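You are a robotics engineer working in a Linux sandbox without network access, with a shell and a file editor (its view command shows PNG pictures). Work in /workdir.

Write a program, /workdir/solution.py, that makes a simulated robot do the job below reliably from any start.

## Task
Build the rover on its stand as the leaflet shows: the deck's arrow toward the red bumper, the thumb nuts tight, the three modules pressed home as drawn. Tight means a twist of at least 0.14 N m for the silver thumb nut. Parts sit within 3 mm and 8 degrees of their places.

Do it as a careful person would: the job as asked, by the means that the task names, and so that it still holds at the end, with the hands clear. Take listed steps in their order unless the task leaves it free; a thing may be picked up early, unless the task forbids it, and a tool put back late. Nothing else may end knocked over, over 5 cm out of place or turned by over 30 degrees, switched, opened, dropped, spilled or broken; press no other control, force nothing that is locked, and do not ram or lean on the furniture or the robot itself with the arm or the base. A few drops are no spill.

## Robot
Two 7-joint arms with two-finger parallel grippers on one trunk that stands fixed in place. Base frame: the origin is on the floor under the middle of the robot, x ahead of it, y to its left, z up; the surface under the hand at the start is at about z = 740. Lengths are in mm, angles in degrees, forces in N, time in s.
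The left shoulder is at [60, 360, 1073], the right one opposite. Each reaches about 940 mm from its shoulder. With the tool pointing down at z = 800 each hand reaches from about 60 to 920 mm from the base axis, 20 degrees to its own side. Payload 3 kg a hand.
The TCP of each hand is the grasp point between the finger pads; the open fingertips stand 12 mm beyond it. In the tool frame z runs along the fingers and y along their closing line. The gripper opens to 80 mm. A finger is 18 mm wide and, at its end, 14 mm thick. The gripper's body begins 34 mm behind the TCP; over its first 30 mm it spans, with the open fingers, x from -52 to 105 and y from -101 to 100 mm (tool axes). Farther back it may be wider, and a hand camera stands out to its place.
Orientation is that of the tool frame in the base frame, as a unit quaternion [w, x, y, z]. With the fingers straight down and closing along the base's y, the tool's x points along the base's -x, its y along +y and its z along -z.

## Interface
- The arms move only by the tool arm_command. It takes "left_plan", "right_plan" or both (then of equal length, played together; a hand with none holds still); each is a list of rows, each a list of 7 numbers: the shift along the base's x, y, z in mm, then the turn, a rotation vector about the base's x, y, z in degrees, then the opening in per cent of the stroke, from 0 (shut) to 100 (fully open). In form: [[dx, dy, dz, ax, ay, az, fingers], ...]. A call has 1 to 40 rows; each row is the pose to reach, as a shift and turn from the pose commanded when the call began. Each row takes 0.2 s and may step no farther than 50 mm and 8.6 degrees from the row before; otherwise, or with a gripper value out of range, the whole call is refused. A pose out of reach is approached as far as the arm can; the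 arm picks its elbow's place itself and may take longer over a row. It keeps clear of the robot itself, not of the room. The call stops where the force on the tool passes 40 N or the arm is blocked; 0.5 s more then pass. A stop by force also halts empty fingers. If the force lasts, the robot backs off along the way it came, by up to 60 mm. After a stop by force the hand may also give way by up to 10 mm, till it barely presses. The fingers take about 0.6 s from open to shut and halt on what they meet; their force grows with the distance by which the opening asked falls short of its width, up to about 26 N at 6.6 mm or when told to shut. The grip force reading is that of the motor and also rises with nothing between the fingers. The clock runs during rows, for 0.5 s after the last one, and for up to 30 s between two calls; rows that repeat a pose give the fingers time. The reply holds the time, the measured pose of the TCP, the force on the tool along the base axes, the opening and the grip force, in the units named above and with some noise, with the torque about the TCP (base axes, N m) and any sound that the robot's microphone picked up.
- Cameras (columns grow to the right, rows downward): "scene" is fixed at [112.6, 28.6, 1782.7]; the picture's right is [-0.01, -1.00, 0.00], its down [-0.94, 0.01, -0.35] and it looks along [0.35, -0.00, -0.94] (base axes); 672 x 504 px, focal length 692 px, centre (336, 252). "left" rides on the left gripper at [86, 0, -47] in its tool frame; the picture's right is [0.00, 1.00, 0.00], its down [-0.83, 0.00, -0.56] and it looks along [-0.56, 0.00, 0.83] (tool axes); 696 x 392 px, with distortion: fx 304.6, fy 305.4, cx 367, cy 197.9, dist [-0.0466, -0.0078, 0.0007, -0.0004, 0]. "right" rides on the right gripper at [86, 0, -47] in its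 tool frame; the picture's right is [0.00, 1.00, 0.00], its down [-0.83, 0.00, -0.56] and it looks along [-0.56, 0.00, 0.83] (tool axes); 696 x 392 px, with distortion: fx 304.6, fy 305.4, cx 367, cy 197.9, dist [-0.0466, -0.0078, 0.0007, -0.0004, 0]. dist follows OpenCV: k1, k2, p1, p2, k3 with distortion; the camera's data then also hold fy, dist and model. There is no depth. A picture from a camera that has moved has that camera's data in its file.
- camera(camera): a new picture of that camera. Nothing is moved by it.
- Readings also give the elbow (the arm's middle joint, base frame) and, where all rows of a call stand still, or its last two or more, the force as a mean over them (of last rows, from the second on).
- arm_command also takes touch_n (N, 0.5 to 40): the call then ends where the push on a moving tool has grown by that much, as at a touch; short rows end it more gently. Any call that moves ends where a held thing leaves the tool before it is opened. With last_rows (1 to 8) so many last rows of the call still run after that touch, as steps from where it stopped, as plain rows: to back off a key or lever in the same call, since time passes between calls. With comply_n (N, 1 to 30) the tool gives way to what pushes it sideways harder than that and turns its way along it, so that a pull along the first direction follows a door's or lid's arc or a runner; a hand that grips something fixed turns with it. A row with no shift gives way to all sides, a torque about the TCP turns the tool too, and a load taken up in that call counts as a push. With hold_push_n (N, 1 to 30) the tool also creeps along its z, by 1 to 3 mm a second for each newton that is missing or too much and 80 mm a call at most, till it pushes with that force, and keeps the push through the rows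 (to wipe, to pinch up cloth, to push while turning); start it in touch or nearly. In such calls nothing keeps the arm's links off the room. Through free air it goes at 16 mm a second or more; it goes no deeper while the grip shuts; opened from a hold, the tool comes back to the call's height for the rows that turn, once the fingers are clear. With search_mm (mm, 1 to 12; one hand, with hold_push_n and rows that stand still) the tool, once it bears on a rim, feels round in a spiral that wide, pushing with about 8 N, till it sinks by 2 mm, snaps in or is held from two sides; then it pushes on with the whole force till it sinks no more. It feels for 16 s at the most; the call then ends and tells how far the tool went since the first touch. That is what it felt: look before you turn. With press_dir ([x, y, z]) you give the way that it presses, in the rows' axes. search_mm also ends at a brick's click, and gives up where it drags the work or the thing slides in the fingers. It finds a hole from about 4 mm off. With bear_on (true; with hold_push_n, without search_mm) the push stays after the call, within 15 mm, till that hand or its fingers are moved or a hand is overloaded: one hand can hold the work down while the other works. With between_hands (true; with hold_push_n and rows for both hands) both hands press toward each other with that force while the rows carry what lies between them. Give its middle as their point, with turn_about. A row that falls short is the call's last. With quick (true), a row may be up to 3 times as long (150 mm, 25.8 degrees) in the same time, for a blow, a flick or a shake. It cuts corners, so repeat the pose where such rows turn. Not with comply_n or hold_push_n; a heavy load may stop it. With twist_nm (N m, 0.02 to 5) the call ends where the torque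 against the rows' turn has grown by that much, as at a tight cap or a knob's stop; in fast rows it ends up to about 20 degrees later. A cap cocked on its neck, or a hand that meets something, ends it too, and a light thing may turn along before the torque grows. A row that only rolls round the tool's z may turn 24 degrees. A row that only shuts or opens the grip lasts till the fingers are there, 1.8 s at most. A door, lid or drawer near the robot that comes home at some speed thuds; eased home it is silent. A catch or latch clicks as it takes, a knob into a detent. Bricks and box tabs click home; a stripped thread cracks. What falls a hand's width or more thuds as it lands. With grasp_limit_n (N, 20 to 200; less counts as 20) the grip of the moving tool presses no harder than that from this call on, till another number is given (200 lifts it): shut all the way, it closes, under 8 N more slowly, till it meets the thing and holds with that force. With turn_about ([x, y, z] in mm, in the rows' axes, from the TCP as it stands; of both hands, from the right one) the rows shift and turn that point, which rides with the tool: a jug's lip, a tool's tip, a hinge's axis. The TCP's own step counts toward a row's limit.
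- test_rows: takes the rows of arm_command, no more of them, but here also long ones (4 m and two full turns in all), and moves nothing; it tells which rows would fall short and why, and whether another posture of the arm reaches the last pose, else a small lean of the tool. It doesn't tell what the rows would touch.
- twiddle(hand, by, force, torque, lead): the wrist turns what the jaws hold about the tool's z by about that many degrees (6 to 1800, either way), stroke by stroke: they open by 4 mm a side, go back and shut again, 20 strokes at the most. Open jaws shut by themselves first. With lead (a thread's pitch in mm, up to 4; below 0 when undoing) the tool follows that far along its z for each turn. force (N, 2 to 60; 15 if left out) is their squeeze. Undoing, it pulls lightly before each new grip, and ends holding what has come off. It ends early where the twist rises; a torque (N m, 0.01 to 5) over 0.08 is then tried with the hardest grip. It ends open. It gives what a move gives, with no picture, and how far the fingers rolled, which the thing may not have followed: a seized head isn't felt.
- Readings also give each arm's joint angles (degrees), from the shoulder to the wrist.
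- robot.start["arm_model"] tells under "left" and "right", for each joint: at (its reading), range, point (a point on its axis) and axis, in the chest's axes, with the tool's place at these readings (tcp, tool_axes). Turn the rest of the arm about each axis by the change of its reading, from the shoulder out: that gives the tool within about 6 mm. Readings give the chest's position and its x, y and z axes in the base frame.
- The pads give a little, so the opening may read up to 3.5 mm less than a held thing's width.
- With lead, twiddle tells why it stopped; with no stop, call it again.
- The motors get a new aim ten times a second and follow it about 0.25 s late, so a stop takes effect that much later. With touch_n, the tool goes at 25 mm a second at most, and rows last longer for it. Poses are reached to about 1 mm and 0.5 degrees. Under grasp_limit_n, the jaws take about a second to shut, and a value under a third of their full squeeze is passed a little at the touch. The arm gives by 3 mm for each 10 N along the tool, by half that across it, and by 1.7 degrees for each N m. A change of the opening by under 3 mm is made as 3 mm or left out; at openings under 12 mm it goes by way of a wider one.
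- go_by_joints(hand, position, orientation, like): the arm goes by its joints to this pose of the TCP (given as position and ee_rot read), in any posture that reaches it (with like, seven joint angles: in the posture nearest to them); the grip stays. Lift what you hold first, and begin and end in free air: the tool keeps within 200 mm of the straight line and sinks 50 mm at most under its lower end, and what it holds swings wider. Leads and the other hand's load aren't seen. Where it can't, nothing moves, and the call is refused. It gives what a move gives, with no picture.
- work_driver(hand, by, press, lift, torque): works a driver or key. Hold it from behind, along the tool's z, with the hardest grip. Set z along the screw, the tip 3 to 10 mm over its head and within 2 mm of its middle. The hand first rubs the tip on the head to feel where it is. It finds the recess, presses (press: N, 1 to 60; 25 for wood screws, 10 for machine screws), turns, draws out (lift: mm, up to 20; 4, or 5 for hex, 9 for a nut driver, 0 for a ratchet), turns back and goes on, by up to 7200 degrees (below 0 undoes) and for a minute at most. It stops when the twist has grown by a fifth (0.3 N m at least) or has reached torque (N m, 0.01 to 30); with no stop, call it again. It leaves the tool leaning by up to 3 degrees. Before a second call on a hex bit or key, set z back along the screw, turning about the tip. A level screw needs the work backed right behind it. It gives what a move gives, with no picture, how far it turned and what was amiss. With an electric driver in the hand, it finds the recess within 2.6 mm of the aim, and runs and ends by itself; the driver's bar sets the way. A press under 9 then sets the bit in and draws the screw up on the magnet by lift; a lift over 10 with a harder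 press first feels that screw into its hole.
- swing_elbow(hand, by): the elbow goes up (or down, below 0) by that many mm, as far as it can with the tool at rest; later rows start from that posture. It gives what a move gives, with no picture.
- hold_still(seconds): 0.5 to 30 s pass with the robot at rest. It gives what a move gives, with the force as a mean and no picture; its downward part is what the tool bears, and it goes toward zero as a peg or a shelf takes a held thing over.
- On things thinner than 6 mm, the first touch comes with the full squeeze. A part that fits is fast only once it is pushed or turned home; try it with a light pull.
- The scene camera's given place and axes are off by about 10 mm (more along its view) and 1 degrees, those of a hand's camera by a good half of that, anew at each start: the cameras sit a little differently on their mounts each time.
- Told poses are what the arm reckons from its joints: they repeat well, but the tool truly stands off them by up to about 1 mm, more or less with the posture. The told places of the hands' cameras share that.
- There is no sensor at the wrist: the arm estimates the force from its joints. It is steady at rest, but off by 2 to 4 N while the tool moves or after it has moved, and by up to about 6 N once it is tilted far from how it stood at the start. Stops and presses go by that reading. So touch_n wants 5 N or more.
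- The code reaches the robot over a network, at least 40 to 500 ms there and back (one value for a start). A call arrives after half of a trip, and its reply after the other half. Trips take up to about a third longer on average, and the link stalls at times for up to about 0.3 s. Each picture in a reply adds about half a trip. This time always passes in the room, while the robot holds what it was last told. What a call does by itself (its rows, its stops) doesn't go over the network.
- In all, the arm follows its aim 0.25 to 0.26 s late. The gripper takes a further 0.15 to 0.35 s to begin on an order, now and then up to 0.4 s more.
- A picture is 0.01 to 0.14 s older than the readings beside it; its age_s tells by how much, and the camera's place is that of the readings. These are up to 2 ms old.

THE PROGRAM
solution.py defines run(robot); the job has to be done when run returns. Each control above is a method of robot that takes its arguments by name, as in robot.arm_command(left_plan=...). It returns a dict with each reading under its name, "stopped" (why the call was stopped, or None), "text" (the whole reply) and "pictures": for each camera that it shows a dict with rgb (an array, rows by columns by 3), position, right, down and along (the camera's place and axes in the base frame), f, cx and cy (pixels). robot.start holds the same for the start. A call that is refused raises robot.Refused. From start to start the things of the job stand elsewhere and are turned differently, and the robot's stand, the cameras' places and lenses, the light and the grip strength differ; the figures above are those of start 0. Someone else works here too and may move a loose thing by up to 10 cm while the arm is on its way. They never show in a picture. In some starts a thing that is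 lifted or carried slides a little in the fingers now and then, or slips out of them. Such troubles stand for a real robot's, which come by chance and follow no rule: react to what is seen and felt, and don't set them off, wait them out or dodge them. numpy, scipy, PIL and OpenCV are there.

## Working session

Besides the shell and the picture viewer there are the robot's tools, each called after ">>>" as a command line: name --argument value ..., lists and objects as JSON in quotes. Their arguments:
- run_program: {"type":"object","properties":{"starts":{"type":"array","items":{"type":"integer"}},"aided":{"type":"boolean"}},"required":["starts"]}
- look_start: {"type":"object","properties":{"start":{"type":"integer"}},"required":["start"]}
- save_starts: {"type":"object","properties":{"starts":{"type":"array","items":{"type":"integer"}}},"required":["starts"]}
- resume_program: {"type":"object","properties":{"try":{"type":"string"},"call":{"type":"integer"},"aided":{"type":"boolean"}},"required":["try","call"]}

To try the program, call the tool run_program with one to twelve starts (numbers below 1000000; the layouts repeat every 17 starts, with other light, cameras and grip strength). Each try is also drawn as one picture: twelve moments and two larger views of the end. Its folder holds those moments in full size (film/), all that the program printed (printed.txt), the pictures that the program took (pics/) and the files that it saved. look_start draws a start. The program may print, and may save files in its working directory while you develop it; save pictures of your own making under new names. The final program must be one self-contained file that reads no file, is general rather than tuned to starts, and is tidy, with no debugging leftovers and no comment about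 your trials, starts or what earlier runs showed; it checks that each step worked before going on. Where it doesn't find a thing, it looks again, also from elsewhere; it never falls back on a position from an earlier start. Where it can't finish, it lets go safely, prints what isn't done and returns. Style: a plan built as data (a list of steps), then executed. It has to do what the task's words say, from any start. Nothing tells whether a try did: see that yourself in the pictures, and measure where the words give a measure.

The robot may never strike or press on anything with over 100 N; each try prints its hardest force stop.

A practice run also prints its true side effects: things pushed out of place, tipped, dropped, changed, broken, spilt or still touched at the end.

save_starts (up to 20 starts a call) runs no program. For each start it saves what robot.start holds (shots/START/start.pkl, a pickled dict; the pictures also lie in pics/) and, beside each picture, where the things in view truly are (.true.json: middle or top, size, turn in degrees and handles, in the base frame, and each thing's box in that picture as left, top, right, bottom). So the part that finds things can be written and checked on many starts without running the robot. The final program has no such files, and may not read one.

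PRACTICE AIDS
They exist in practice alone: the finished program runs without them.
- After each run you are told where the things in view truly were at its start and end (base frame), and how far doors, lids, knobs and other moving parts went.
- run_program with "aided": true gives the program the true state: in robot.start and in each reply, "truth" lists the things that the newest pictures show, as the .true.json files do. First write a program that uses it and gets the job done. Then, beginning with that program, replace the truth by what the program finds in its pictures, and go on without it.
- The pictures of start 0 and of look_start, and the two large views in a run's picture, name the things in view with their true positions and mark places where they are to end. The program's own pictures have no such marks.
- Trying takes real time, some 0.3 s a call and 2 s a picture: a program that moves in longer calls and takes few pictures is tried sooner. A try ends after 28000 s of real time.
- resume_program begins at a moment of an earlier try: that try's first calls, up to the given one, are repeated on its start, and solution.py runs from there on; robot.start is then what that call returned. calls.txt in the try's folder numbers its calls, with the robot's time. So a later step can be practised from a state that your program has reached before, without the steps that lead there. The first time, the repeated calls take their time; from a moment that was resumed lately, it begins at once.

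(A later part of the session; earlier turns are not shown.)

```bash
cd /workdir/dev; sed -n 1,270p src/j_job.py
```

```text
# ---------------------------------------------------------------- the steps of the job

# Where a part belongs, how far above that it begins to go in, the heights at which it may be let go, how far
# it may stand proud till it is made fast, and whether it is a push fit.
Seat = namedtuple("Seat", "name kind pose entry drops proud plugged", defaults=[(0,), 0, False])
PROBES = [0 * X] + [far * turn(a * Z) @ X for far in (0.8, 1.6) for a in (0, 180, 90, 270, 45, 225, 135, 315)]
LEVEL = (10, 10, 0.01, 0.001, 0.001, 3)
OVER_CHASSIS = np.array([(-45, 0, 65), (45, 0, 65)])
TIPPING_PUSH, FIRM_PUSH, HARDEST_PUSH = 10, 19, 31
TIGHT, NUT_GRIP, WRIST_STROKE = 0.16, 32, 282


def goals_of(seat):
    return [(0.25 * k, moved(seat.pose, drop * Z)) for k, drop in enumerate(seat.drops)]


def tipping_way(seat):
    """The way that a hard push on a seat tips the rover; none where the seat is over the stand."""
    return np.sign(seat.pose[0, 3]) * X * (abs(seat.pose[0, 3]) > STAND_END)


def rolled(tool, start, end):
    """Tool poses, a row apart, that turn clockwise from one angle to another."""
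    count = max(1, int(np.ceil(abs(end - start) / 23.6)))
    return list(stepped(tool, np.outer(np.linspace(start, end, count + 1), np.r_[0 * Z, -Z])))


class Builder(Hands):
    """Each step either does its part of the job and sees that it is done, or raises a Setback and can be tried anew."""

    def find_kit(self):
        """Finds the mat from above, then calibrates the cameras and finds all that lies about from near by."""
        views, score = [], 0
        for ahead, aside in ((520, 220), (640, 260), (420, 300)):
            if score < 0.9:
                for arm in self.arms:
                    arm.frame = np.eye(4)
                    arm.swing(self.lookout(arm, ahead, aside)) or arm.slide(self.lookout(arm, ahead, aside))
                views += [arm.look() for arm in self.arms]
                frame, score = locate_kit(views)
        if score < 0.7:
            raise Setback("the kit isn't in sight")
        frame = frame @ fit(FIXTURES, np.eye(4), [view.placed(frame, np.eye(4)) for view in views],
                            (), LEVEL, (8, 5, 3))[0]
        self.scene = Scene([(LEAFLET, pose((0, 230, 139), turn(60 * X)))])
        for arm in self.arms:
            arm.frame = frame
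        self.working = self.arms[0]
        sweeps = [(arm, self.sweep(arm)) for arm in self.arms[::-1]]
        points = []
        for arm, views in sweeps:
            arm.correction, seen = calibrate(views)
            points.append(seen)
        for doubt, reaches in ((LEVEL, (28, 18, 11, 7)), ((10, 10, 10, 0.001, 0.001, 3), (4, 2, 1.5))):
            views = [view.placed(frame, arm.correction) for arm, views in sweeps for view in views]
            shift, share = fit(FIXTURES, np.eye(4), views, (), doubt, reaches)
            frame = frame @ shift
        if share < 0.4:
            raise Setback("the pictures don't agree on where the kit is")
        views = [view.placed(frame, arm.correction) for arm, views in sweeps for view in views]
        for arm in self.arms:
            arm.frame = frame
        self.scene = Scene(locate_leaflet(views, inward(frame, np.concatenate(points))) + locate_clutter(views))
        self.scene.things.append(Thing(KINDS["deck"],
                                       fit(DECK, pose(DECK_ON_RAILS), views, (), LEVEL, (12, 7, 4, 2))[0]))
        self.scene.update(views)

    def find_parts(self):
        """Looks for the parts that are missing: where they were, on the rover, and then all over the table."""
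        for look in (self.follow_leads, self.search_tops, self.search_table, self.follow_leads):
            if self.scene.missing():
                look()

    def follow_leads(self):
        for _ in range(4):
            if self.scene.missing() and self.scene.leads:
                spot, radius = self.scene.leads.pop(0)
                self.scene.update(self.look_round(spot, 3 + radius // 60, (130 + radius, 190 + radius)), spot, radius)

    def search_tops(self):
        """Looks whether a part that was lost has fallen onto the chassis or the deck."""
        for spots in (OVER_CHASSIS, DECK_ON_RAILS + np.outer((-40, 40), X)):
            if self.scene.missing() and self.scene.once_lost and self.scene.relief().at(spots).min() > 20:
                self.scene.explain_tops([view for spot in spots for view in self.look_round(spot, 3, (190, 240))])

    def search_table(self):
        turned = RANDOM.uniform(-30, 30)
        self.scene.update([view for arm in self.by_turn() for view in self.sweep(arm, turned)])

    def review(self, spot):
        """After a setback: frees the hand, looks at what lies round the spot, and finds what has gone missing."""
        if self.scene and self.scene.things:
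            self.recover()
            self.follow_board()
            if spot is not None:
                self.scene.update(self.look_round(spot, 3, (190, 240)), spot, 90)
            self.find_parts()

    def follow_board(self):
        """Looks whether the work board, which lies loose, has been shifted, and keeps the frame on it."""
        views = self.look_round(np.array([0, -70, PLATE_TOP]), 3, (250, 290))
        riders = [(CHASSIS, np.eye(4))] + self.scene.bodies()[1:]
        still = fit(BOARD, np.eye(4), views, riders, (0.3, 0.03), (2,))[1]
        guesses = pose(sorted(itertools.product(range(-60, 61, 20), range(-60, 61, 20), [0]), key=length))
        wide = (fit(FIXTURES, guess, views, (), LEVEL, (28, 18, 11))[0] for guess in guesses if still < 0.35)
        for guess in itertools.chain([np.eye(4)], wide):
            shift, share = fit(BOARD, guess, views, [(shape, guess @ at) for shape, at in riders], LEVEL, (12, 7, 4, 2))
            if share > max(still + 0.15, 0.55):
                for arm in self.arms:
                    arm.frame = arm.frame @ shift
                return self.scene.leave_behind(inverse(shift))

    def locate_seat(self, seat, views, others):
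        """Where a seat is by these pictures of the chassis or of the deck, which both have a little play."""
        shape, home = (DECK, DECK_SEAT.pose) if seat.pose[2, 3] > DECK_TOP else (CHASSIS, np.eye(4))
        others = [body for body in others if body[0] not in (shape, FIXTURES)]
        near = fit(shape, home, views, others, (0.5, 0.5, 0.4, 0.005, 0.005, 0.1), (5, 3, 2))
        far = fit(shape, home, views, others, (3, 3, 0.4, 0.005, 0.005, 0.3), (15, 10, 6, 3, 2))
        found, share = far if far[1] > near[1] + 0.05 else near
        return found @ inverse(home) @ seat.pose if share > 0.25 else seat.pose

    def make_room(self, seats):
        """Sets aside the parts that the growing rover would put out of reach."""
        for number, seat in enumerate(seats):
            built = [(earlier.kind.shape, earlier.pose) for earlier in seats[:number]]
            if not built or seats[number - 1].kind is seat.kind:
                continue
            for _ in range(2 * seat.kind.count + 2):
                if not any(self.move_away(thing) or self.free_up(thing) for thing in self.hemmed_in(seat, built)):
                    break

    def hemmed_in(self, seat, built):
        """The parts for a seat that lie near the chassis and will be hard to fetch once these bodies are there."""
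        for thing in self.scene.loose(seat.kind):
            if np.all(abs(thing.spot[:2] - 25 * Y[:2]) < (215, 150)) and thing.stopovers < 2:
                later = self.scene.relief(thing).plus(built)
                if not best_transfer(thing.kind, thing.pose, goals_of(seat), later, self.arms, 2.5):
                    yield thing

    def move_away(self, thing):
        """Takes a part to a free place from which it can be fetched later; tells whether there was a way."""
        number = [seat.kind for seat in SEATS].index(thing.kind)
        relief = self.scene.relief(thing)
        later = relief.plus([(seat.kind.shape, seat.pose) for seat in SEATS[:number]] + [thing.body])
        transfer = best_stopover(thing.kind, thing.pose, goals_of(SEATS[number]), relief, self.by_turn(), later)
        if transfer:
            self.shift(thing, transfer)
        return bool(transfer)

    def free_up(self, thing):
        """Makes room round a part, and tells whether there was a way.

        It sets a loose neighbour aside, or drags the part out, or else takes away what is in the hand's way,
        even off the open chassis.
        """
        neighbours = self.scene.near(outward(thing.pose, thing.kind.skin), 35, thing)
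        if any(self.move_away(other) for other in neighbours if not other.seat):
            return True
        if self.drag(thing):
            self.review(thing.spot)
            return True
        others = self.in_the_way(thing) + [other for other in neighbours if other.seat]
        return any(self.move_away(other) for other in others if not (other.seat and self.scene.seated(DECK_SEAT)))

    def in_the_way(self, thing):
        """The parts that keep the hand from the grasp which it would take if this part lay alone."""
        aloft = [(0, moved(thing.pose, 100 * Z))]
        alone = best_transfer(thing.kind, thing.pose, aloft, self.scene.ground, self.arms, LAST_RESORT)
        if not alone:
            return []
        tools = np.array([backed_off(alone.pick.tool, back) for back in (0, 25, 50)])
        hand = np.concatenate([carried(tools, PALM_SHELL), finger_points(tools, alone.pick.opening)], 1)
        return self.scene.near(hand.reshape(-1, 3), 7, thing)

    def shift(self, thing, transfer):
        self.take(thing, transfer)
        thing.seat, thing.stopovers = None, thing.stopovers + 1
        self.set_down(transfer.arm, transfer.put)

    def fetch(self, seat):
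        """Takes the handiest part for a seat, setting it down in between where one grasp won't do."""
        goals = goals_of(seat)
        for _ in range(5):
            options = []
            urgent = [thing for thing in self.scene.obstacles(seat) if thing.kind is seat.kind]
            for thing in sorted(self.scene.loose(seat.kind),
                                key=lambda thing: (thing not in urgent, length(thing.spot))):
                direct = best_transfer(seat.kind, thing.pose, goals, self.scene.relief(thing), self.by_turn())
                options.append((direct.cost if direct else np.inf, thing, direct))
                if options[-1][0] < 2.2:
                    break
            for cost, thing, direct in sorted(options, key=lambda option: (option[1] not in urgent, option[0])):
                relief, detour = self.scene.relief(thing), None
                if cost > 3 + 2 * thing.stopovers:
                    detour = best_stopover(seat.kind, thing.pose, goals, relief, self.by_turn(), relief)
                if detour and detour.cost / 2 + 1 < cost:
                    self.shift(thing, detour)
                    break
                if direct:
                    self.take(thing, direct)
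                    return direct
            else:
                if not any(self.free_up(thing) for _, thing, _ in options):
                    break
        raise Setback(f"no {seat.kind.name} lies where a hand can take it", options[0][1].spot if options else None)

    def line_up(self, arm, seat):
        """Brings the load over its seat, by pictures that show both; gives the tool's pose for the part at home."""
        for _ in range(4):
            view = self.study_load(arm)
            load = view.tool @ arm.held
            home = self.locate_seat(seat, [view], self.scene.bodies(arm.load) + [(seat.kind.shape, load)])
            tool = likest(seat.kind, load, at_height(home, seat.pose[2, 3])) @ inverse(arm.held)
            hover = moved(tool, (seat.entry + 12) * Z)
            mm, degrees = apart(view.tool, hover)
            if mm < 3 and degrees < 4:
                return tool
            lowest = moved(tool[None], (max(seat.drops) + 2) * Z)
            if np.isinf(arm.strain(lowest) + crowding(self.scene.relief(arm.load), lowest, view.opening)):
                break
            arm.slide(hover, 8)
        raise Setback(f"the {seat.kind.name} sits badly in the fingers")

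    def push(self, arm, lowest, rim=np.inf, on_rim=HARDEST_PUSH, tipping=0 * X):
        """Pushes down, a little more each time, till something snaps in; above the height of a rim, less hard.

        Given the way that the push would tip the rover, the hand braces against that.
        """
        lean = 0.2 * unit((inward(arm.frame, arm.linkage.points[0]) - arm.tool[:3, 3]) * (1, 1, 0))
        in_line = arm.tool[:3, 3]
        for _ in range(28):
            at, force, home = arm.tool[:3, 3], arm.reading("wrist_force")[2], arm.snapped
            if at[2] < lowest or force > (on_rim if at[2] > rim else HARDEST_PUSH):
                break
            if force < TIPPING_PUSH:
                in_line = at
            brace = -tipping * np.clip((at - in_line) @ tipping - 0.1, 0, 1.5)
            if not arm.play([moved(arm.aim, 1.3 * (lean - Z) + brace)]) or home:
                break

    def ease(self, arm):
        """Takes the load off the hand where it is."""
        arm.slide(pose(arm.tool[:3, 3], arm.aim[:3, :3]), 3)

    def lower_in(self, arm, seat, drop):
        """Feels for the way into a loose seat, in ever wider rings, and lowers the load till it is a drop from home."""
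        for number, probe in enumerate(PROBES):
            if number % 3 == 0:
                tool = self.line_up(arm, seat)
            arm.settle(moved(tool, turn_onto(X, tool[:3, 0] * (1, 1, 0)) @ probe + (seat.entry + 2) * Z))
            arm.sink(tool[2, 3] + drop + 0.2)
            if arm.tool[2, 3] - tool[2, 3] < max(drop + 3, seat.entry - 8):
                return
            arm.slide(moved(tool, (seat.entry + (12 if number % 3 == 2 else 2)) * Z), 4)
        raise Setback(f"the {seat.kind.name} didn't go into its place", seat.pose[:3, 3])

    def plug_in(self, arm, seat):
        """Pushes a module into its socket, trying a little to the sides where it stays on the rim."""
        for number, probe in enumerate(PROBES[:9]):
            tool = self.line_up(arm, seat)
            rim = tool[2, 3] + seat.entry - 1.4
            arm.settle(moved(tool, 1.5 * turn_onto(X, tool[:3, 0] * (1, 1, 0)) @ probe + (seat.entry + 2) * Z))
            self.push(arm, tool[2, 3] - 3, rim, FIRM_PUSH + number, tipping_way(seat))
            if arm.snapped or arm.tool[2, 3] < rim:
                return
            arm.slide(moved(tool, (seat.entry + 12) * Z), 4)
        raise Setback(f"the {seat.kind.name} didn't go into its socket", seat.pose[:3, 3])
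```

```bash
cd /workdir/dev; sed -n 270,520p src/j_job.py
```

```text
    def place(self, seat):
        """Fetches a part, puts it in its seat and looks whether it is there."""
        for thing in self.scene.loose(seat.kind):
            if sits_in(seat, thing.pose, seat.pose) and not self.scene.seated(seat):
                thing.seat = seat
        if self.scene.seated(seat):
            return
        for _ in range(4):
            others = [thing for thing in self.scene.obstacles(seat) if thing.kind is not seat.kind]
            if not any(self.move_away(thing) or self.free_up(thing) for thing in others):
                break
        transfer = self.fetch(seat)
        arm, thing = transfer.arm, transfer.arm.load
        drop = (transfer.put.tool @ transfer.held)[2, 3] - seat.pose[2, 3]
        self.carry(arm, moved(transfer.put.tool, (seat.entry + 12 - drop) * Z))
        arm.snapped = False
        if seat.plugged:
            self.plug_in(arm, seat)
        else:
            self.lower_in(arm, seat, drop)
        self.ease(arm)
        self.let_go(arm, transfer.put.opening)
        thing.pose, thing.seat, thing.fast = likest(seat.kind, thing.pose, seat.pose), seat, arm.snapped
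        if not thing.fast:
            self.approve(seat, [arm.look()])

    def seen_in(self, seat, views, finished=False):
        """Whether these pictures show a part in its seat; if so, they also tell how proud it stands."""
        thing, kind = self.scene.seated(seat), seat.kind
        home = self.locate_seat(seat, views, self.scene.bodies())
        findings = [confirm(kind, moved(home, high * Z), views, self.scene.bodies(thing), (1.5, 3))
                    for high in np.arange(0, seat.proud + 1, 2.5)]
        best = max(filter(None, findings), key=merit, default=None)
        if not (best and plausible(best) and sits_in(seat, best.pose, home, finished)):
            return False
        proud = np.clip(best.pose[2, 3] - home[2, 3], 0, seat.proud)
        thing.pose = likest(kind, thing.pose, at_height(home, seat.pose[2, 3] + proud))
        return True

    def approve(self, seat, views):
        """Sees that a part that isn't fast yet is in its seat, taking more pictures where these leave a doubt."""
        thing = self.scene.seated(seat)
        if not self.seen_in(seat, views):
            views = self.look_round(thing.spot, 3, NEAR, thing)
            if not self.seen_in(seat, views):
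                thing.seat = None
                self.refind(thing, views)
                raise Setback(f"the {seat.name} doesn't sit in its place")

    def look_over(self):
        return [view for spot in OVER_CHASSIS for view in self.look_round(spot, 2, (210, 250))]

    def inspect(self, seats):
        """Looks these seats over from all sides, and mends what is amiss."""
        views = self.look_over()
        for seat in filter(self.scene.seated, seats):
            self.approve(seat, views)
        while not all(map(self.scene.seated, seats)):
            self.place(next(seat for seat in seats if not self.scene.seated(seat)))

    def seen_home(self, seat):
        thing = self.scene.seated(seat)
        return self.seen_in(seat, self.look_round(thing.spot, 3, NEAR, thing), finished=True)

    def sign_off(self, seats):
        """Looks the finished rover over."""
        views = self.look_over()
        for seat in seats:
            if not (self.seen_in(seat, views, finished=True) or self.seen_home(seat)):
                raise Setback(f"the {seat.name} isn't seen in its place")

    def over_nut(self, seat, opening):
        """Sets open jaws round a nut, the wrist wound back for a long stroke; gives the arm and the tool's pose."""
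        tools = pose(seat.pose[:3, 3] + (FINGERTIP + 2) * Z, np.array([tool_axes(yaw) for yaw in range(0, 360, 6)]))
        options = []
        for arm in self.by_turn():
            joints, way = arm.linkage.solve(arm.frame @ tools)[0][:, 6], arm.linkage.axes[6] @ arm.linkage.tool[:3, 2]
            wound_back = abs(joints - (arm.linkage.low[6] + 20 if way > 0 else arm.linkage.high[6] - 20))
            options.append((np.median(arm.strain(tools)) + 0.3 * len(options), arm, tools[wound_back.argmin()]))
        _, arm, tool = min(options, key=lambda option: option[0])
        self.travel(arm, moved(tool, 35 * Z))
        arm.set_jaws(opening)
        view, nut = arm.look(), self.scene.seated(seat)
        seen, share = fit(NUT, nut.pose, [view], self.scene.bodies(nut), (1, 1, 0.1, 0.1, 0.1, 0.1), (8, 5, 3, 2))
        tool = moved(tool, np.clip(seen[:3, 3] - nut.pose[:3, 3], -1.5, 1.5) * (0.6, 0.6, 0) * (share > 0.5))
        if not arm.settle(tool, 0.5, touch_n=14):
            raise Setback("the fingers met something beside the thumb nut", nut.spot)
        return arm, tool

    def stroke(self, arm, tool, start, end, opening):
        """Turns a nut from one angle to another and opens the jaws.

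        Gives the tool's pose, better centred, and the twist that the nut bore: by how much the wrist's reading fell
        as the jaws opened, for the reading's error stays the same while the arm stands still.
        """
        arm.play(rolled(tool, start, start))
        if not -2.5 < arm.grip(NUT_GRIP) - 2 * NUT.high[0] < 1.5:
            arm.set_jaws(opening)
            raise Setback("the jaws missed the thumb nut")
        gripped = [arm.tool]
        turned = arm.play(rolled(moved(tool, -1.5 * Z), start, end))
        gripped.append(arm.tool)
        twist = arm.reading("wrist_torque")[2]
        arm.set_jaws(opening)
        if not turned:
            raise Setback("the wrist was stopped while turning the thumb nut")
        for held in gripped:
            tool = moved(tool, 0.6 * held[:3, 1] * (1, 1, 0) * np.clip(-inward(held, tool[:3, 3])[1], -1, 1))
        return tool, twist - arm.reading("wrist_torque")[2]

    def tighten(self, seat):
        """Runs a nut down in long strokes till the pads slip on it, then measures in short ones that it is tight."""
        self.place(seat)
        nut, opening = self.scene.seated(seat), 2 * NUT.high[0] + 6
        for strokes in (9, 2, 4):
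            arm, tool = self.over_nut(seat, opening)
            for _ in range(strokes):
                tool, _ = self.stroke(arm, tool, 0, WRIST_STROKE, opening)
                arm.play(rolled(moved(tool, 2 * Z), WRIST_STROKE, 0))
            twists = []
            while len(twists) < 12 and not nut.fast:
                tool, twist = self.stroke(arm, tool, 7 * len(twists), 7 * len(twists) + 8, opening)
                twists.append(twist)
                nut.fast = np.sum(np.array(twists) >= TIGHT) > 1
            self.let_go(arm, opening)
            if nut.fast:
                nut.pose = at_height(nut.pose, seat.pose[2, 3])
                return
            self.approve(seat, [arm.look()])
        raise Setback(f"the {seat.name} doesn't come tight")

    def point_at(self, arm, spot, gap, lean=0):
        """Brings the shut fingertips over what stands at a spot; gives the tool's pose at which they would touch it."""
        tool = pose(spot, tool_axes(90 - 90 * arm.outside, -lean)) @ pose((-9 * np.sign(lean), 0, -FINGERTIP))
        tool = moved(tool, -headroom(self.scene.relief().wider[2], finger_points(tool[None], 0))[0] * Z)
        self.travel(arm, moved(tool, 38 * Z), 0)
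        if not arm.settle(moved(tool, gap * Z), 0.5):
            raise Setback(f"the {arm.side} hand was stopped over the rover", spot)
        return tool

    @contextmanager
    def holding_down(self, arm, spot):
        """Keeps one hand's fingertips on the rover while the other hand works."""
        self.point_at(arm, spot, gap=3, lean=25)
        arm.slide(moved(arm.aim, -4 * Z), 2)
        self.working = None
        try:
            yield
        finally:
            self.withdraw()
            self.working = arm
            self.let_go(arm, 0)

    def press(self, seat):
        """Presses a module that hasn't snapped in yet home with the fingertips, while the far end is held down."""
        self.place(seat)
        thing, tipping = self.scene.seated(seat), tipping_way(seat)[0]
        if thing.fast:
            return
        helper, arm = self.arms if tipping >= 0 else self.arms[::-1]
        with self.holding_down(helper, seat.pose[:3, 3] * (-1, 1, 1)) if tipping else nullcontext():
            arm.snapped = False
            touching = self.point_at(arm, thing.pose[:3, 3], gap=seat.entry)
            self.push(arm, touching[2, 3] - seat.proud - 4)
            firm = arm.reading("wrist_force")[2] > HARDEST_PUSH
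            proud = (thing.pose - seat.pose + arm.tool - touching)[2, 3]
            self.ease(arm)
            self.let_go(arm, 0)
        if arm.snapped or firm and proud < 3 and self.seen_home(seat):
            thing.pose, thing.fast = seat.pose, True
        elif firm and proud > seat.entry - 1.4:
            thing.pose, thing.seat = moved(seat.pose, (seat.entry + 1) * Z), None
            raise Setback(f"the {seat.name} stands on the rim of its socket")
        else:
            self.approve(seat, [self.working.look()])
            raise Setback(f"the {seat.name} hasn't gone home")


def sits_in(seat, where, home, finished=False):
    """Whether a part is in its seat; till it is made fast it may stand proud, and a push fit may be cocked too."""
    off = difference(home, likest(seat.kind, home, where))
    proud, cocked = (0, False) if finished else (seat.proud, seat.plugged)
    return length(off[:2]) < 2.4 + 1.6 * cocked and -2.4 < off[2] < proud + 2.4 and length(off[3:]) < 6 + 9 * cocked


def actions_for(seat):
    return [Builder.place] + [Builder.press] * seat.plugged + [Builder.tighten] * (seat.kind is KINDS["thumb nut"])


# ---------------------------------------------------------------- the plan

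PLACES = ["rear left", "front left", "rear right", "front right"]
DRIVE_SEATS = [Seat(f"{place} wheel drive", KINDS["wheel drive"], pose((x, y, 52.7), turn(180 * Z * (y < 0))), 6.2)
               for place, (x, y) in zip(PLACES, POCKETS)]
BATTERY_SEAT = Seat("battery", KINDS["battery"], pose(51.5 * Z), 6.2)
SPACER_SEATS = [Seat(f"{place} spacer", KINDS["spacer"], pose((x, y, 54)), 39, drops=(1, 7, 14, 22))
                for place, (x, y) in zip(PLACES, STUDS)]
DECK_SEAT = Seat("deck", KINDS["deck"], pose(DECK_TOP * Z), 15)
NUT_SEATS = [Seat(f"{place} thumb nut", KINDS["thumb nut"], pose((x, y, 75)), 12, drops=(4,), proud=5)
             for place, (x, y) in zip(PLACES, STUDS)]
MODULE_SEATS = [Seat(name, KINDS[name], pose(at), 7, proud=5, plugged=True) for name, at
                in (("controller", (80, 0, 80.4)), ("motor driver", (-78, 0, 81)), ("range sensor", (-1.8, 0, 120)))]
UNDER_DECK, ON_TOP = DRIVE_SEATS + [BATTERY_SEAT] + SPACER_SEATS, [DECK_SEAT] + NUT_SEATS + MODULE_SEATS
SEATS = UNDER_DECK + ON_TOP

Step = namedtuple("Step", "name action arguments tries needed", defaults=[(), 10, True])


def steps_for(seats):
    return [Step(f"{action.__name__} the {seat.name}", action, [seat])
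            for seat in seats for action in actions_for(seat)]


PLAN = [
    Step("find the kit", Builder.find_kit, tries=3),
    Step("find the parts", Builder.find_parts, tries=2, needed=False),
    Step("make room round the chassis", Builder.make_room, [SEATS], tries=6, needed=False),
    *steps_for(UNDER_DECK),
    Step("check the parts under the deck", Builder.inspect, [UNDER_DECK]),
    *steps_for(ON_TOP),
    Step("check the rover", Builder.sign_off, [ON_TOP], tries=2),
]


def attempt(builder, step):
    """Carries a step out, anew after each setback; tells whether it worked."""
    spot = None
    for number in range(step.tries):
        try:
            if number:
                builder.review(spot)
            step.action(builder, *step.arguments)
            return True
        except (Setback, ValueError, builder.refused) as trouble:
            spot = getattr(trouble, "spot", None)
            print(f"{step.name}: {trouble}")
    return False


def run(robot):
    builder = Builder(robot)
    for number, step in enumerate(PLAN):
        if not attempt(builder, step) and step.needed:
            print("Not done:", ", ".join(step.name for step in PLAN[number:]))
            break
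    else:
        print("The rover is built.")
    builder.withdraw()
```

```bash
cd /workdir/dev; cat src/e_find.py
```

```text
# ---------------------------------------------------------------- finding parts

RANDOM = np.random.default_rng(0)
PATCH, MAT_BRIGHTNESS = 96, 115
Patch = namedtuple("Patch", "view camera gains doubled shown")
Finding = namedtuple("Finding", "score share kind pose")


def aimed_patch(view, spot, radius, others):
    """A small picture aimed at a spot: what speaks for each paint, and for edges, beyond what known bodies explain."""
    far, axes = length(spot - view.eye), view.pose[:3, :3] @ turn_onto(Z, inward(view.pose, spot))
    focal, middle = 22 * far / radius, (PATCH - 1) / 2
    steps = (np.arange(PATCH) - middle) / focal
    rays = unit(np.dstack([*np.meshgrid(steps, steps), np.ones((PATCH, PATCH))])) @ axes.T
    uv = view.project(view.eye + far * rays)
    image = sample(blur(view.balanced, max(0.6, 0.5 * view.focal[0] / focal)), uv)
    depth, behind = (a.reshape(PATCH, PATCH) for a in cast(others, view.eye, rays.reshape(-1, 3)))
    backed, shaded = (np.isfinite(s.cast(view.eye, rays.reshape(-1, 3))[0]).reshape(PATCH, PATCH)
                      for s in (BENCH, SHADE))
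    backed &= ~shaded | np.isfinite(depth)
    shown = view.shows(uv) & (depth > far - 0.3 * radius)
    maps = paints(image)
    gains = (maps - np.where(backed, np.take_along_axis(maps, behind[None], 0), 0.8)) * shown
    power, direction = slopes(image)
    known = cv2.morphologyEx(np.uint8(behind + np.isfinite(depth)), cv2.MORPH_GRADIENT, np.ones((3, 3))) > 0
    doubled = direction / (power + 3 * np.sqrt(power) + 2) * shown * np.where(known, 0.3, 1)
    camera = np.array([[focal, 0, middle], [0, focal, middle], Z]) @ inverse(pose(view.eye, axes))[:3]
    return Patch(view, camera, gains, doubled,
                 shown[PATCH // 2 - 12:PATCH // 2 + 12, PATCH // 2 - 12:PATCH // 2 + 12].mean())


def score_poses(kind, poses, patches, sigma):
    """How well the pictures speak for a part in each of these poses."""
    edges, tangents, faces, colours, drawn, telling = kind.sketches
    total = np.zeros(len(poses))
    for patch in patches:
        sight = np.einsum("nji,nj->ni", poses[:, :3, :3], patch.view.eye - poses[:, :3, 3]) - kind.shape.middle
        k = np.argmax(sight @ SIGHTS.T, 1)
        camera = np.float32(patch.camera @ poses)
        e, f = (camera[..., :3] @ points[k] + camera[..., 3:] for points in (edges, faces))
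        t = camera[..., :3] @ tangents[k]
        e, f = e[:, :2] / e[:, 2:], f[:, :2] / f[:, 2:]
        u, v = (t[:, :2] - e * t[:, 2:]).swapaxes(0, 1)
        met = nearest(blur(patch.doubled.real, sigma) + 1j * blur(patch.doubled.imag, sigma), e.swapaxes(1, 2))
        total += drawn[k] * np.mean((met.real * (v * v - u * u) - 2 * met.imag * u * v) / (u * u + v * v + 1e-6), 1)
        gains = np.array([blur(gain, sigma) for gain in patch.gains])
        total += telling[k] * nearest(gains, f.swapaxes(1, 2), colours[k]).mean(1)
    return total / (sum(patch.shown for patch in patches) + 0.1)


def best_views(views, spot, radius, others, count):
    """Near views of a spot that little hides, from directions as different as may be."""
    worth = []
    for view in views:
        probes = spot + 0.6 * radius * directions(14)
        bare = cast(others, view.eye, unit(probes - view.eye))[0] > length(spot - view.eye) - 0.3 * radius
        worth.append(ramp(np.mean(bare & view.shows(view.project(probes))), 0.3, 1) / length(spot - view.eye) ** 2)
    worth, sights, chosen = np.array(worth), np.array([view.eye - spot for view in views]), []
    while len(chosen) < count and worth.max() > 0:
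        chosen.append(worth.argmax())
        worth *= ramp(angle(sights, sights[chosen[-1]]), 1, 45)
    return [brightened(views[k], spot, radius, others) for k in chosen]


def brightened(view, spot, radius, others):
    """The view, made brighter as far as the surroundings of a spot lie in shade."""
    around = spot + np.concatenate([far * radius * turn(np.array(ROUND)) @ X for far in (1.2, 1.6)])
    if spot[2] < PLATE_TOP:
        around[:, 2] = BARE_BENCH.at(around)
        around = around[(around[:, 2] > -1) & np.isinf(cast(others, view.eye, unit(around - view.eye))[0])]
    uv, view = view.project(around), copy.copy(view)
    if view.shows(uv).sum() > 10:
        level = np.percentile(sample(view.balanced, uv[None, view.shows(uv)]).max(-1), 60)
        view.gain = view.gain * np.float32(np.clip(MAT_BRIGHTNESS / level, 1, 2.5))
    return view


def unlike(kind, a, b):
    """How far poses b are from pose a, in mm and degrees, where the part's symmetry is granted."""
    if not kind.round:
        turned = np.min([apart(a @ alike, b)[1] for alike in kind.alike], 0)
    else:
        turned = np.min([angle(s * a[:3, 2], b[..., :3, 2]) for s in np.unique(np.rint(kind.alike[:, 2, 2]))], 0)
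    return length(b[..., :3, 3] - a[:3, 3]), turned


def likest(kind, a, b):
    """Of the poses that look like b, the one that is nearest to a."""
    if kind.round:
        axis = max((s * b[:3, 2] for s in np.rint(kind.alike[:, 2, 2])), key=a[:3, 2].dot)
        return pose(b[:3, 3], turn_onto(a[:3, 2], axis) @ a[:3, :3])
    return min(b @ kind.alike, key=lambda other: apart(a, other)[1])


def shaken(kind, poses, mm, degrees):
    """Poses shifted, and turned about the part's middle, by chance."""
    six = RANDOM.normal(size=(len(poses), 6)) * np.repeat([mm, degrees], 3) * RANDOM.uniform(0.2, 1.2, (len(poses), 1))
    return poses @ pose(kind.shape.middle) @ pose(six[:, :3], turn(six[:, 3:])) @ pose(-kind.shape.middle)


def resting_poses(kind, spot, spread, relief, count=5000):
    """Poses in which a part may lie near a spot."""
    upright = np.array([turn_onto(rest, Z) for rest in kind.rests])
    tilts = RANDOM.normal(size=(count, 3)) * RANDOM.choice([0, 0, 12, 30], (count, 1))
    chosen = (len(upright) * RANDOM.random(count) ** 1.7).astype(int)
    axes = turn(RANDOM.uniform(0, 360, (count, 1)) * Z) @ turn(tilts) @ upright[chosen]
    poses = pose(spot + RANDOM.normal(size=(count, 3)) * spread - axes @ kind.shape.middle, axes)
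    corners = carried(poses, kind.corners)
    ground = np.where(RANDOM.random((count, 1)) < 0.5, relief.at(corners), BARE_BENCH.at(corners))
    return moved(poses, (np.maximum(ground, 0) - corners[..., 2]).max(1)[:, None] * Z)


def label_evidence(shape, where, views, others):
    """How plainly the pictures show a label on top of a part's body: above 0 with one, below 0 where it is bare."""
    across = np.array(list(itertools.product(*(spaced(half, 3) for half in shape.half[0, :2]), [1])))
    points = shape.centre[0] + across * shape.half[0]
    labelled = np.any([np.all(abs(points - solid.centre) < solid.half + 0.1 * Z, 1) for solid in shape.solids[1:]], 0)
    points, total = outward(where, points + 0.1 * Z), 0
    for view in views:
        sights, uv = view.eye - points, view.project(points)
        pixels_per_mm, seen = view.focal[0] * np.mean(unit(sights) @ where[:3, 2] / length(sights)), view.shows(uv)
        if pixels_per_mm > 0.3 and seen.any():
            seen &= cast([(shape, where), *others], view.eye, unit(-sights))[0] > length(sights) - 1
            if min(seen[labelled].mean(), seen[~labelled].mean()) > 0.3:
                bare = paints(sample(view.rgb, uv[None]) * view.gain)[shape.paint[0], 0]
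                border, label = bare[seen & ~labelled].mean(), bare[seen & labelled].mean()
                total += ramp(pixels_per_mm, 0.3, 1) * (border - 1.5 * label)
    return total


def label_up(finding, views, others):
    """A finding, turned over where the pictures show that its part has the label on the other side."""
    shape = finding.kind.shape
    if shape not in (DRIVE, BATTERY):
        return finding
    over = finding.pose @ pose(shape.centre[0] * Z, turn(180 * Y))
    stays, turns = (label_evidence(shape, where, views, others) for where in (finding.pose, over))
    return finding._replace(pose=over) if turns > stays + 0.3 else finding


def search(kind, spot, guesses, views, others):
    """The pose of a part near a spot that the pictures speak most for."""
    radius = kind.shape.radius
    views = best_views(views, spot, min(radius, 40), others, 4)
    patches = [aimed_patch(view, spot, radius, others) for view in views]

    def leaders(poses, sigma, count):
        scores, kept = score_poses(kind, poses, patches, sigma), []
        poses = poses[np.argsort(-scores)[:20 * count]]
        while len(poses) and len(kept) < count:
            kept.append(poses[0])
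            mm, degrees = unlike(kind, poses[0], poses)
            poses = poses[(mm > 0.25 * radius) | (degrees > 25)]
        return np.array(kept)

    def climb(poses, sigma, sizes):
        for size in sizes:
            brood = shaken(kind, np.repeat(poses, 50, 0), size * radius, 90 * size)
            brood[::50] = poses
            scores = score_poses(kind, brood, patches, sigma).reshape(-1, 50)
            poses = brood[50 * np.arange(len(poses)) + scores.argmax(1)]
        return poses

    poses = leaders(climb(leaders(guesses, 1.8, 20), 1.2, (0.12, 0.09, 0.06)), 1, 4)
    if score_poses(kind, poses, patches, 0.6).max() < 0.3:
        return Finding(0, 0, kind, poses[0])
    over = (pose(kind.shape.middle) @ pose(axes=turn([180 * X, 180 * Y, 180 * Z, 90 * Z, -90 * Z]))
            @ pose(-kind.shape.middle))
    poses = leaders(climb(np.concatenate([poses, poses[0] @ over]), 0.7, (0.08, 0.06, 0.04, 0.03, 0.02)), 0.6, 3)
    fits = [fit(kind.shape, start, views, others, (2, 5), (2.5, 1.5)) for start in poses]
    scores = score_poses(kind, np.array([where for where, _ in fits]), patches, 0.6)
    return max((Finding(score, share, kind, where) for score, (where, share) in zip(scores, fits)),
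               key=lambda finding: finding.score + 0.5 * finding.share)


def sunk(kind, where, others):
    """The share of a part that would lie deep within the bench or other bodies."""
    points = outward(where, kind.skin)
    return np.any([shape.distance(inward(at, points)) < -2.5 for shape, at in [(BENCH, np.eye(4)), *others]], 0).mean()


def identify(spot, kinds, views, others, relief):
    """Which of these kinds of part lies at a spot, and how; None if none does."""
    patches = [aimed_patch(view, spot, 14, others) for view in best_views(views, spot, 14, others, 3)]
    if not patches:
        return None
    present = np.mean([np.maximum(patch.gains, 0).mean((1, 2)) for patch in patches], 0)
    findings = []
    for kind in kinds:
        tints = np.intersect1d(kind.shape.paint, (BLUE, YELLOW, GREEN, RED, ORANGE))
        if len(tints) and present[tints].sum() < 0.02:
            continue
        findings.append(search(kind, spot, resting_poses(kind, spot, 3 + 0.2 * kind.shape.radius, relief),
                               views, others))
        for _ in range(2):
            if findings[-1].score > 0.6 and findings[-1].share < 0.68 and not kind.round:
                middle = outward(findings[-1].pose, kind.shape.middle)
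                findings.append(search(kind, middle, resting_poses(kind, middle, 2.5, relief), views, others))
        if findings[-1].score > 1 and findings[-1].share > 0.68 and not kind.round:
            break
    findings = [finding for finding in findings if sunk(finding.kind, finding.pose, others) < 0.15]
    best = max(filter(credible, findings), key=merit, default=None)
    if best and max(finding.score for finding in findings) < best.score + 0.4:
        return label_up(best, views, others)
    return None


def confirm(kind, where, views, others, doubt=(3, 6)):
    """The finding that comes of fitting a part where it is thought to be; None where no picture shows the place."""
    spot, radius = outward(where, kind.shape.middle), kind.shape.radius
    chosen = best_views(views, spot, min(radius, 30), others, 4)
    if not chosen:
        return None
    where, share = fit(kind.shape, where, chosen, others, doubt, (5, 2.5, 1.5))
    patches = [aimed_patch(view, spot, radius, others) for view in chosen]
    return label_up(Finding(score_poses(kind, where[None], patches, 0.6)[0], share, kind, where), views, others)


def fit_held(kind, held, view, others):
    """How a part sits in the fingers; as one picture tells little of depth, a shift or tilt needs good evidence."""
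    slides = (0, 2, -2, 4, -4, 6, 8)
    fits = [fit(kind.shape, moved(held, far * Z), [view], others, (0.2, 0.5, 1, 0.4, 0.6, 0.4), (5, 3, 2))
            for far in slides]
    firm, share = fits[np.argmax([share - 0.03 * (abs(at - held)[2, 3] + bool(far))
                                  for far, (at, share) in zip(slides, fits)])]
    free, better = fit(kind.shape, firm, [view], others, (3, 0.5, 3, 3, 10, 0.5), (16, 11, 7, 4, 3, 2))
    deeper = abs(length(free[:3, 3] - view.eye) - length(firm[:3, 3] - view.eye))
    doubt = 0.07 + 0.045 * min(deeper, 4) + kind.round * min(0.03 + 0.015 * apart(firm, free)[1], 0.15)
    return free if better > share + doubt else firm


def merit(finding):
    return finding.share + 0.3 * finding.score


def plausible(finding):
    """Whether a finding is good enough where just that part is expected."""
    return finding.score > 0.1 and finding.share > 0.5


def credible(finding):
    """Whether a finding is good enough by itself."""
    pale, plain_to_see = finding.kind.shape.paint[0] <= METAL, finding.score > 0.7 and not finding.kind.round
    least = 0.34 - 0.12 * ramp(finding.share, 0.72, 0.82) if pale else 0.62
    return finding.score > least and finding.share > (0.5 if plain_to_see else 0.62)


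class Relief:
    """The workplace in cells of a millimetre, and the tool poses that have come to grief in it.

    Its layers hold the top of each cell, and the floor and the negative ceiling of the space under an overhang.
    """

    ORIGIN, SIZE = np.array([-600, -250]), (1300, 620)

    def __init__(self, layers=None, shunned=()):
        self.layers = layers or [np.full(self.SIZE[::-1], -200, np.float32)] * 3
        self.shunned = shunned

    def at(self, points, layer=0):
        return nearest(self.layers[layer], points[..., :2] - self.ORIGIN)

    @cached_property
    def wider(self):
        """The relief with everything in it widened, by each of several margins."""
        reliefs, layers, reached = {}, self.layers, 0
        for margin in (1, 2, 4, 6, 10, 15):
            layers, reached = [grow(layer, margin - reached) for layer in layers[:3 if margin < 6 else 1]], margin
            reliefs[margin] = Relief(layers)
        return reliefs

    def plus(self, bodies):
        tops, floors, ceilings = (layer.copy() for layer in self.layers)
        for shape, where in bodies:
            corners = outward(where, list(itertools.product(*zip(shape.low, shape.high))))[:, :2] - self.ORIGIN
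            (left, near), (right, far) = np.clip([corners.min(0), corners.max(0) + 2], 0, self.SIZE).astype(int)
            rows, cols = (grid.ravel() for grid in np.mgrid[near:far, left:right])
            for k in range(0, len(rows), 20000):
                cells, hits = (rows[k:k + 20000], cols[k:k + 20000]), []
                for eye in np.r_[corners.mean(0) + self.ORIGIN, 0] + np.outer((1e6, -1e6), Z):
                    rays = unit(np.c_[np.transpose(cells[::-1]) + self.ORIGIN, 0 * cells[0]] - eye)
                    hits.append(eye[2] + rays[:, 2] * cast([(shape, where)], eye, rays)[0])
                top, bottom = hits
                aloft = bottom > floors[cells] + 12
                tops[cells] = np.maximum(tops[cells], top)
                floors[cells] = np.maximum(floors[cells], np.where(aloft & (top > MAT_TOP + 1), -np.inf, top))
                ceilings[cells] = np.maximum(ceilings[cells], np.where(top > floors[cells] + 1, 3 - bottom, -np.inf))
        return Relief([tops, floors, ceilings], self.shunned)


BARE_BENCH = Relief().plus([(BENCH, np.eye(4))])


def plainest(grid, odd):
    """The points of a grid at which the oddness has a peak, the highest first."""
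    peaks = (odd == ndimage.maximum_filter(odd, (7, 7, 9))) & (odd > 0.4)
    return list(grid[peaks][np.argsort(-odd[peaks])])


def odd_spots(views, bodies, centre, radius):
    """Places, the plainest first, where the pictures agree on something that the known bodies don't explain."""
    low, high = TABLE.centre - TABLE.half + (30, 3, 0), TABLE.centre + TABLE.half - (40, 230, 0)
    low, high = np.maximum(low, centre - radius), np.minimum(high, centre + radius)
    if (high - low)[:2].min() < 10:
        return []
    grid = np.stack(np.meshgrid(np.arange(low[0], high[0], 4), np.arange(low[1], high[1], 4), (5, 13, 22, 32)), -1)
    ground = BARE_BENCH.plus(bodies).at(grid)
    grid[..., 2] += np.where(ndimage.minimum_filter(ground, (7, 7, 1)) > 20,
                             np.minimum(ground, 80), BARE_BENCH.at(grid))
    votes, weights = 0, 0.3
    for view in views:
        uv = view.project(grid)
        weight = (view.shows(uv) * (1 - nearest(view.cover(bodies, 5), uv))
                  * np.minimum(250 / length(grid - view.eye), 1.1) ** 4)
        votes, weights = votes + weight * nearest(view.busy, uv / 2), weights + weight
    odd = ndimage.gaussian_filter(votes / weights, (1.2, 1.2, 0))
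    return plainest(grid, odd + 0.5 * ndimage.gaussian_filter(odd, (3, 3, 0)))


def foreign_looks(view, points, bodies):
    """For points over known bodies: whether a view shows them, and how much paints and edges there don't belong."""
    uv, image, lines = view.project(points), blur(view.balanced, 0.7), np.zeros(view.rgb.shape[:2], np.uint8)
    for shape, where in bodies:
        edges = outward(where, shape.edges[0][outline(shape, where, view.eye, bodies)[0]])
        cols, rows = np.clip(np.rint(view.project(edges)), 0, view.size - 1).astype(int).T
        lines[rows, cols] = 1
    other_edges = blur(ramp(np.sqrt(slopes(image)[0]), 3, 10) * (1 - grow(lines, 3)), 2)
    depth, behind = cast(bodies, view.eye, unit(points - view.eye))
    return (view.shows(uv) & (depth > length(points - view.eye)),
            np.isin(behind, (PALE, ORANGE)) * nearest(other_edges, uv) + 1 - nearest(paints(image), uv, behind))


def perched_spots(views, bodies):
    """Like odd_spots, but on top of the chassis, of the deck and of what stands on them."""
    grid = np.stack(np.meshgrid(np.arange(-130.0, 370, 3), np.arange(-66, 70, 3), (6, 13, 24)), -1)
    ground = ndimage.minimum_filter(BARE_BENCH.plus(bodies).at(grid), (3, 3, 1))
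    grid[..., 2] += ground
    points, votes, weights, odd = grid[ground > 20], 0, 0.3, np.zeros(ground.shape)
    for view in views:
        shown, foreign = foreign_looks(view, points, bodies)
        weight = shown * np.minimum(250 / length(points - view.eye), 1.1) ** 4
        votes, weights = votes + weight * foreign, weights + weight
    odd[ground > 20] = votes / weights
    return plainest(grid, ndimage.gaussian_filter(odd, (1.3, 1.3, 0)))


def locate_leaflet(views, points):
    """The slanted board behind the mat: its plane from the points seen on it, its ends from their brightness."""
    points = points[(points[:, 1] > 130) & (points[:, 2] > 8) & (abs(points[:, 0]) < 450)]
    most, board = 12, None
    for yaw, slope in itertools.product(np.arange(-20, 20.1, 0.25), range(35, 76, 5)):
        axes = turn(yaw * Z) @ turn(slope * X)
        local = points @ axes
        level = np.median(local[:, 2]) if len(points) else 0
        flat = ramp(abs(local[:, 2] - level), 2.5, 0.5)
        if flat.sum() > most:
            middle = np.percentile(local[flat > 0, 0], (2, 98)).mean(), 160 - level / np.tan(np.radians(slope)), level
            most, board = flat.sum(), pose(axes @ middle, axes)
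    if board is None:
        return []
    strip = outward(board, np.dstack(np.meshgrid(np.arange(-300, 300), np.arange(-150, -70, 2), 0)))
    total, count = 0, 1e-3
    for view in views:
        uv = view.project(strip)
        total, count = total + view.shows(uv) * sample(view.balanced, uv).mean(2), count + view.shows(uv)
    rise = np.gradient(ndimage.gaussian_filter1d((total / count).mean(0), 1.5))
    return [(LEAFLET,
             board @ pose((np.argmax(rise[:-LEAFLET_WIDTH] - rise[LEAFLET_WIDTH:]) + LEAFLET_WIDTH / 2 - 300) * X))]


def locate_clutter(views):
    """Large coloured things that lie on the table beside the mat."""
    cell = 10
    low, high = TABLE.centre - TABLE.half, TABLE.centre + TABLE.half
    grid = np.dstack(np.meshgrid(np.arange(low[0], high[0], cell), np.arange(low[1], 400, cell), 15.0))
    votes, count = 0, 0.1
    for view in views:
        uv = view.project(grid)
        colours = sample(view.balanced, uv)
        votes, count = votes + view.shows(uv) * (colours.min(2) < 0.55 * colours.max(2)), count + view.shows(uv)
    labels, _ = ndimage.label((votes / count > 0.6) & (BARE_BENCH.at(grid) < 1))
    large = (labels > 0) & (np.bincount(labels.ravel())[labels] > 120)
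    strips = [grid[run][:, 0] for run in ndimage.find_objects(ndimage.label(large, [(0, 1, 0)] * 3)[0])]
    solids = [box(MIXED, (2 * cell, cell * (len(strip) + 1), 50), strip.mean(0)) for strip in strips]
    return [(Shape(solids, step=20), np.eye(4))] if solids else []
```

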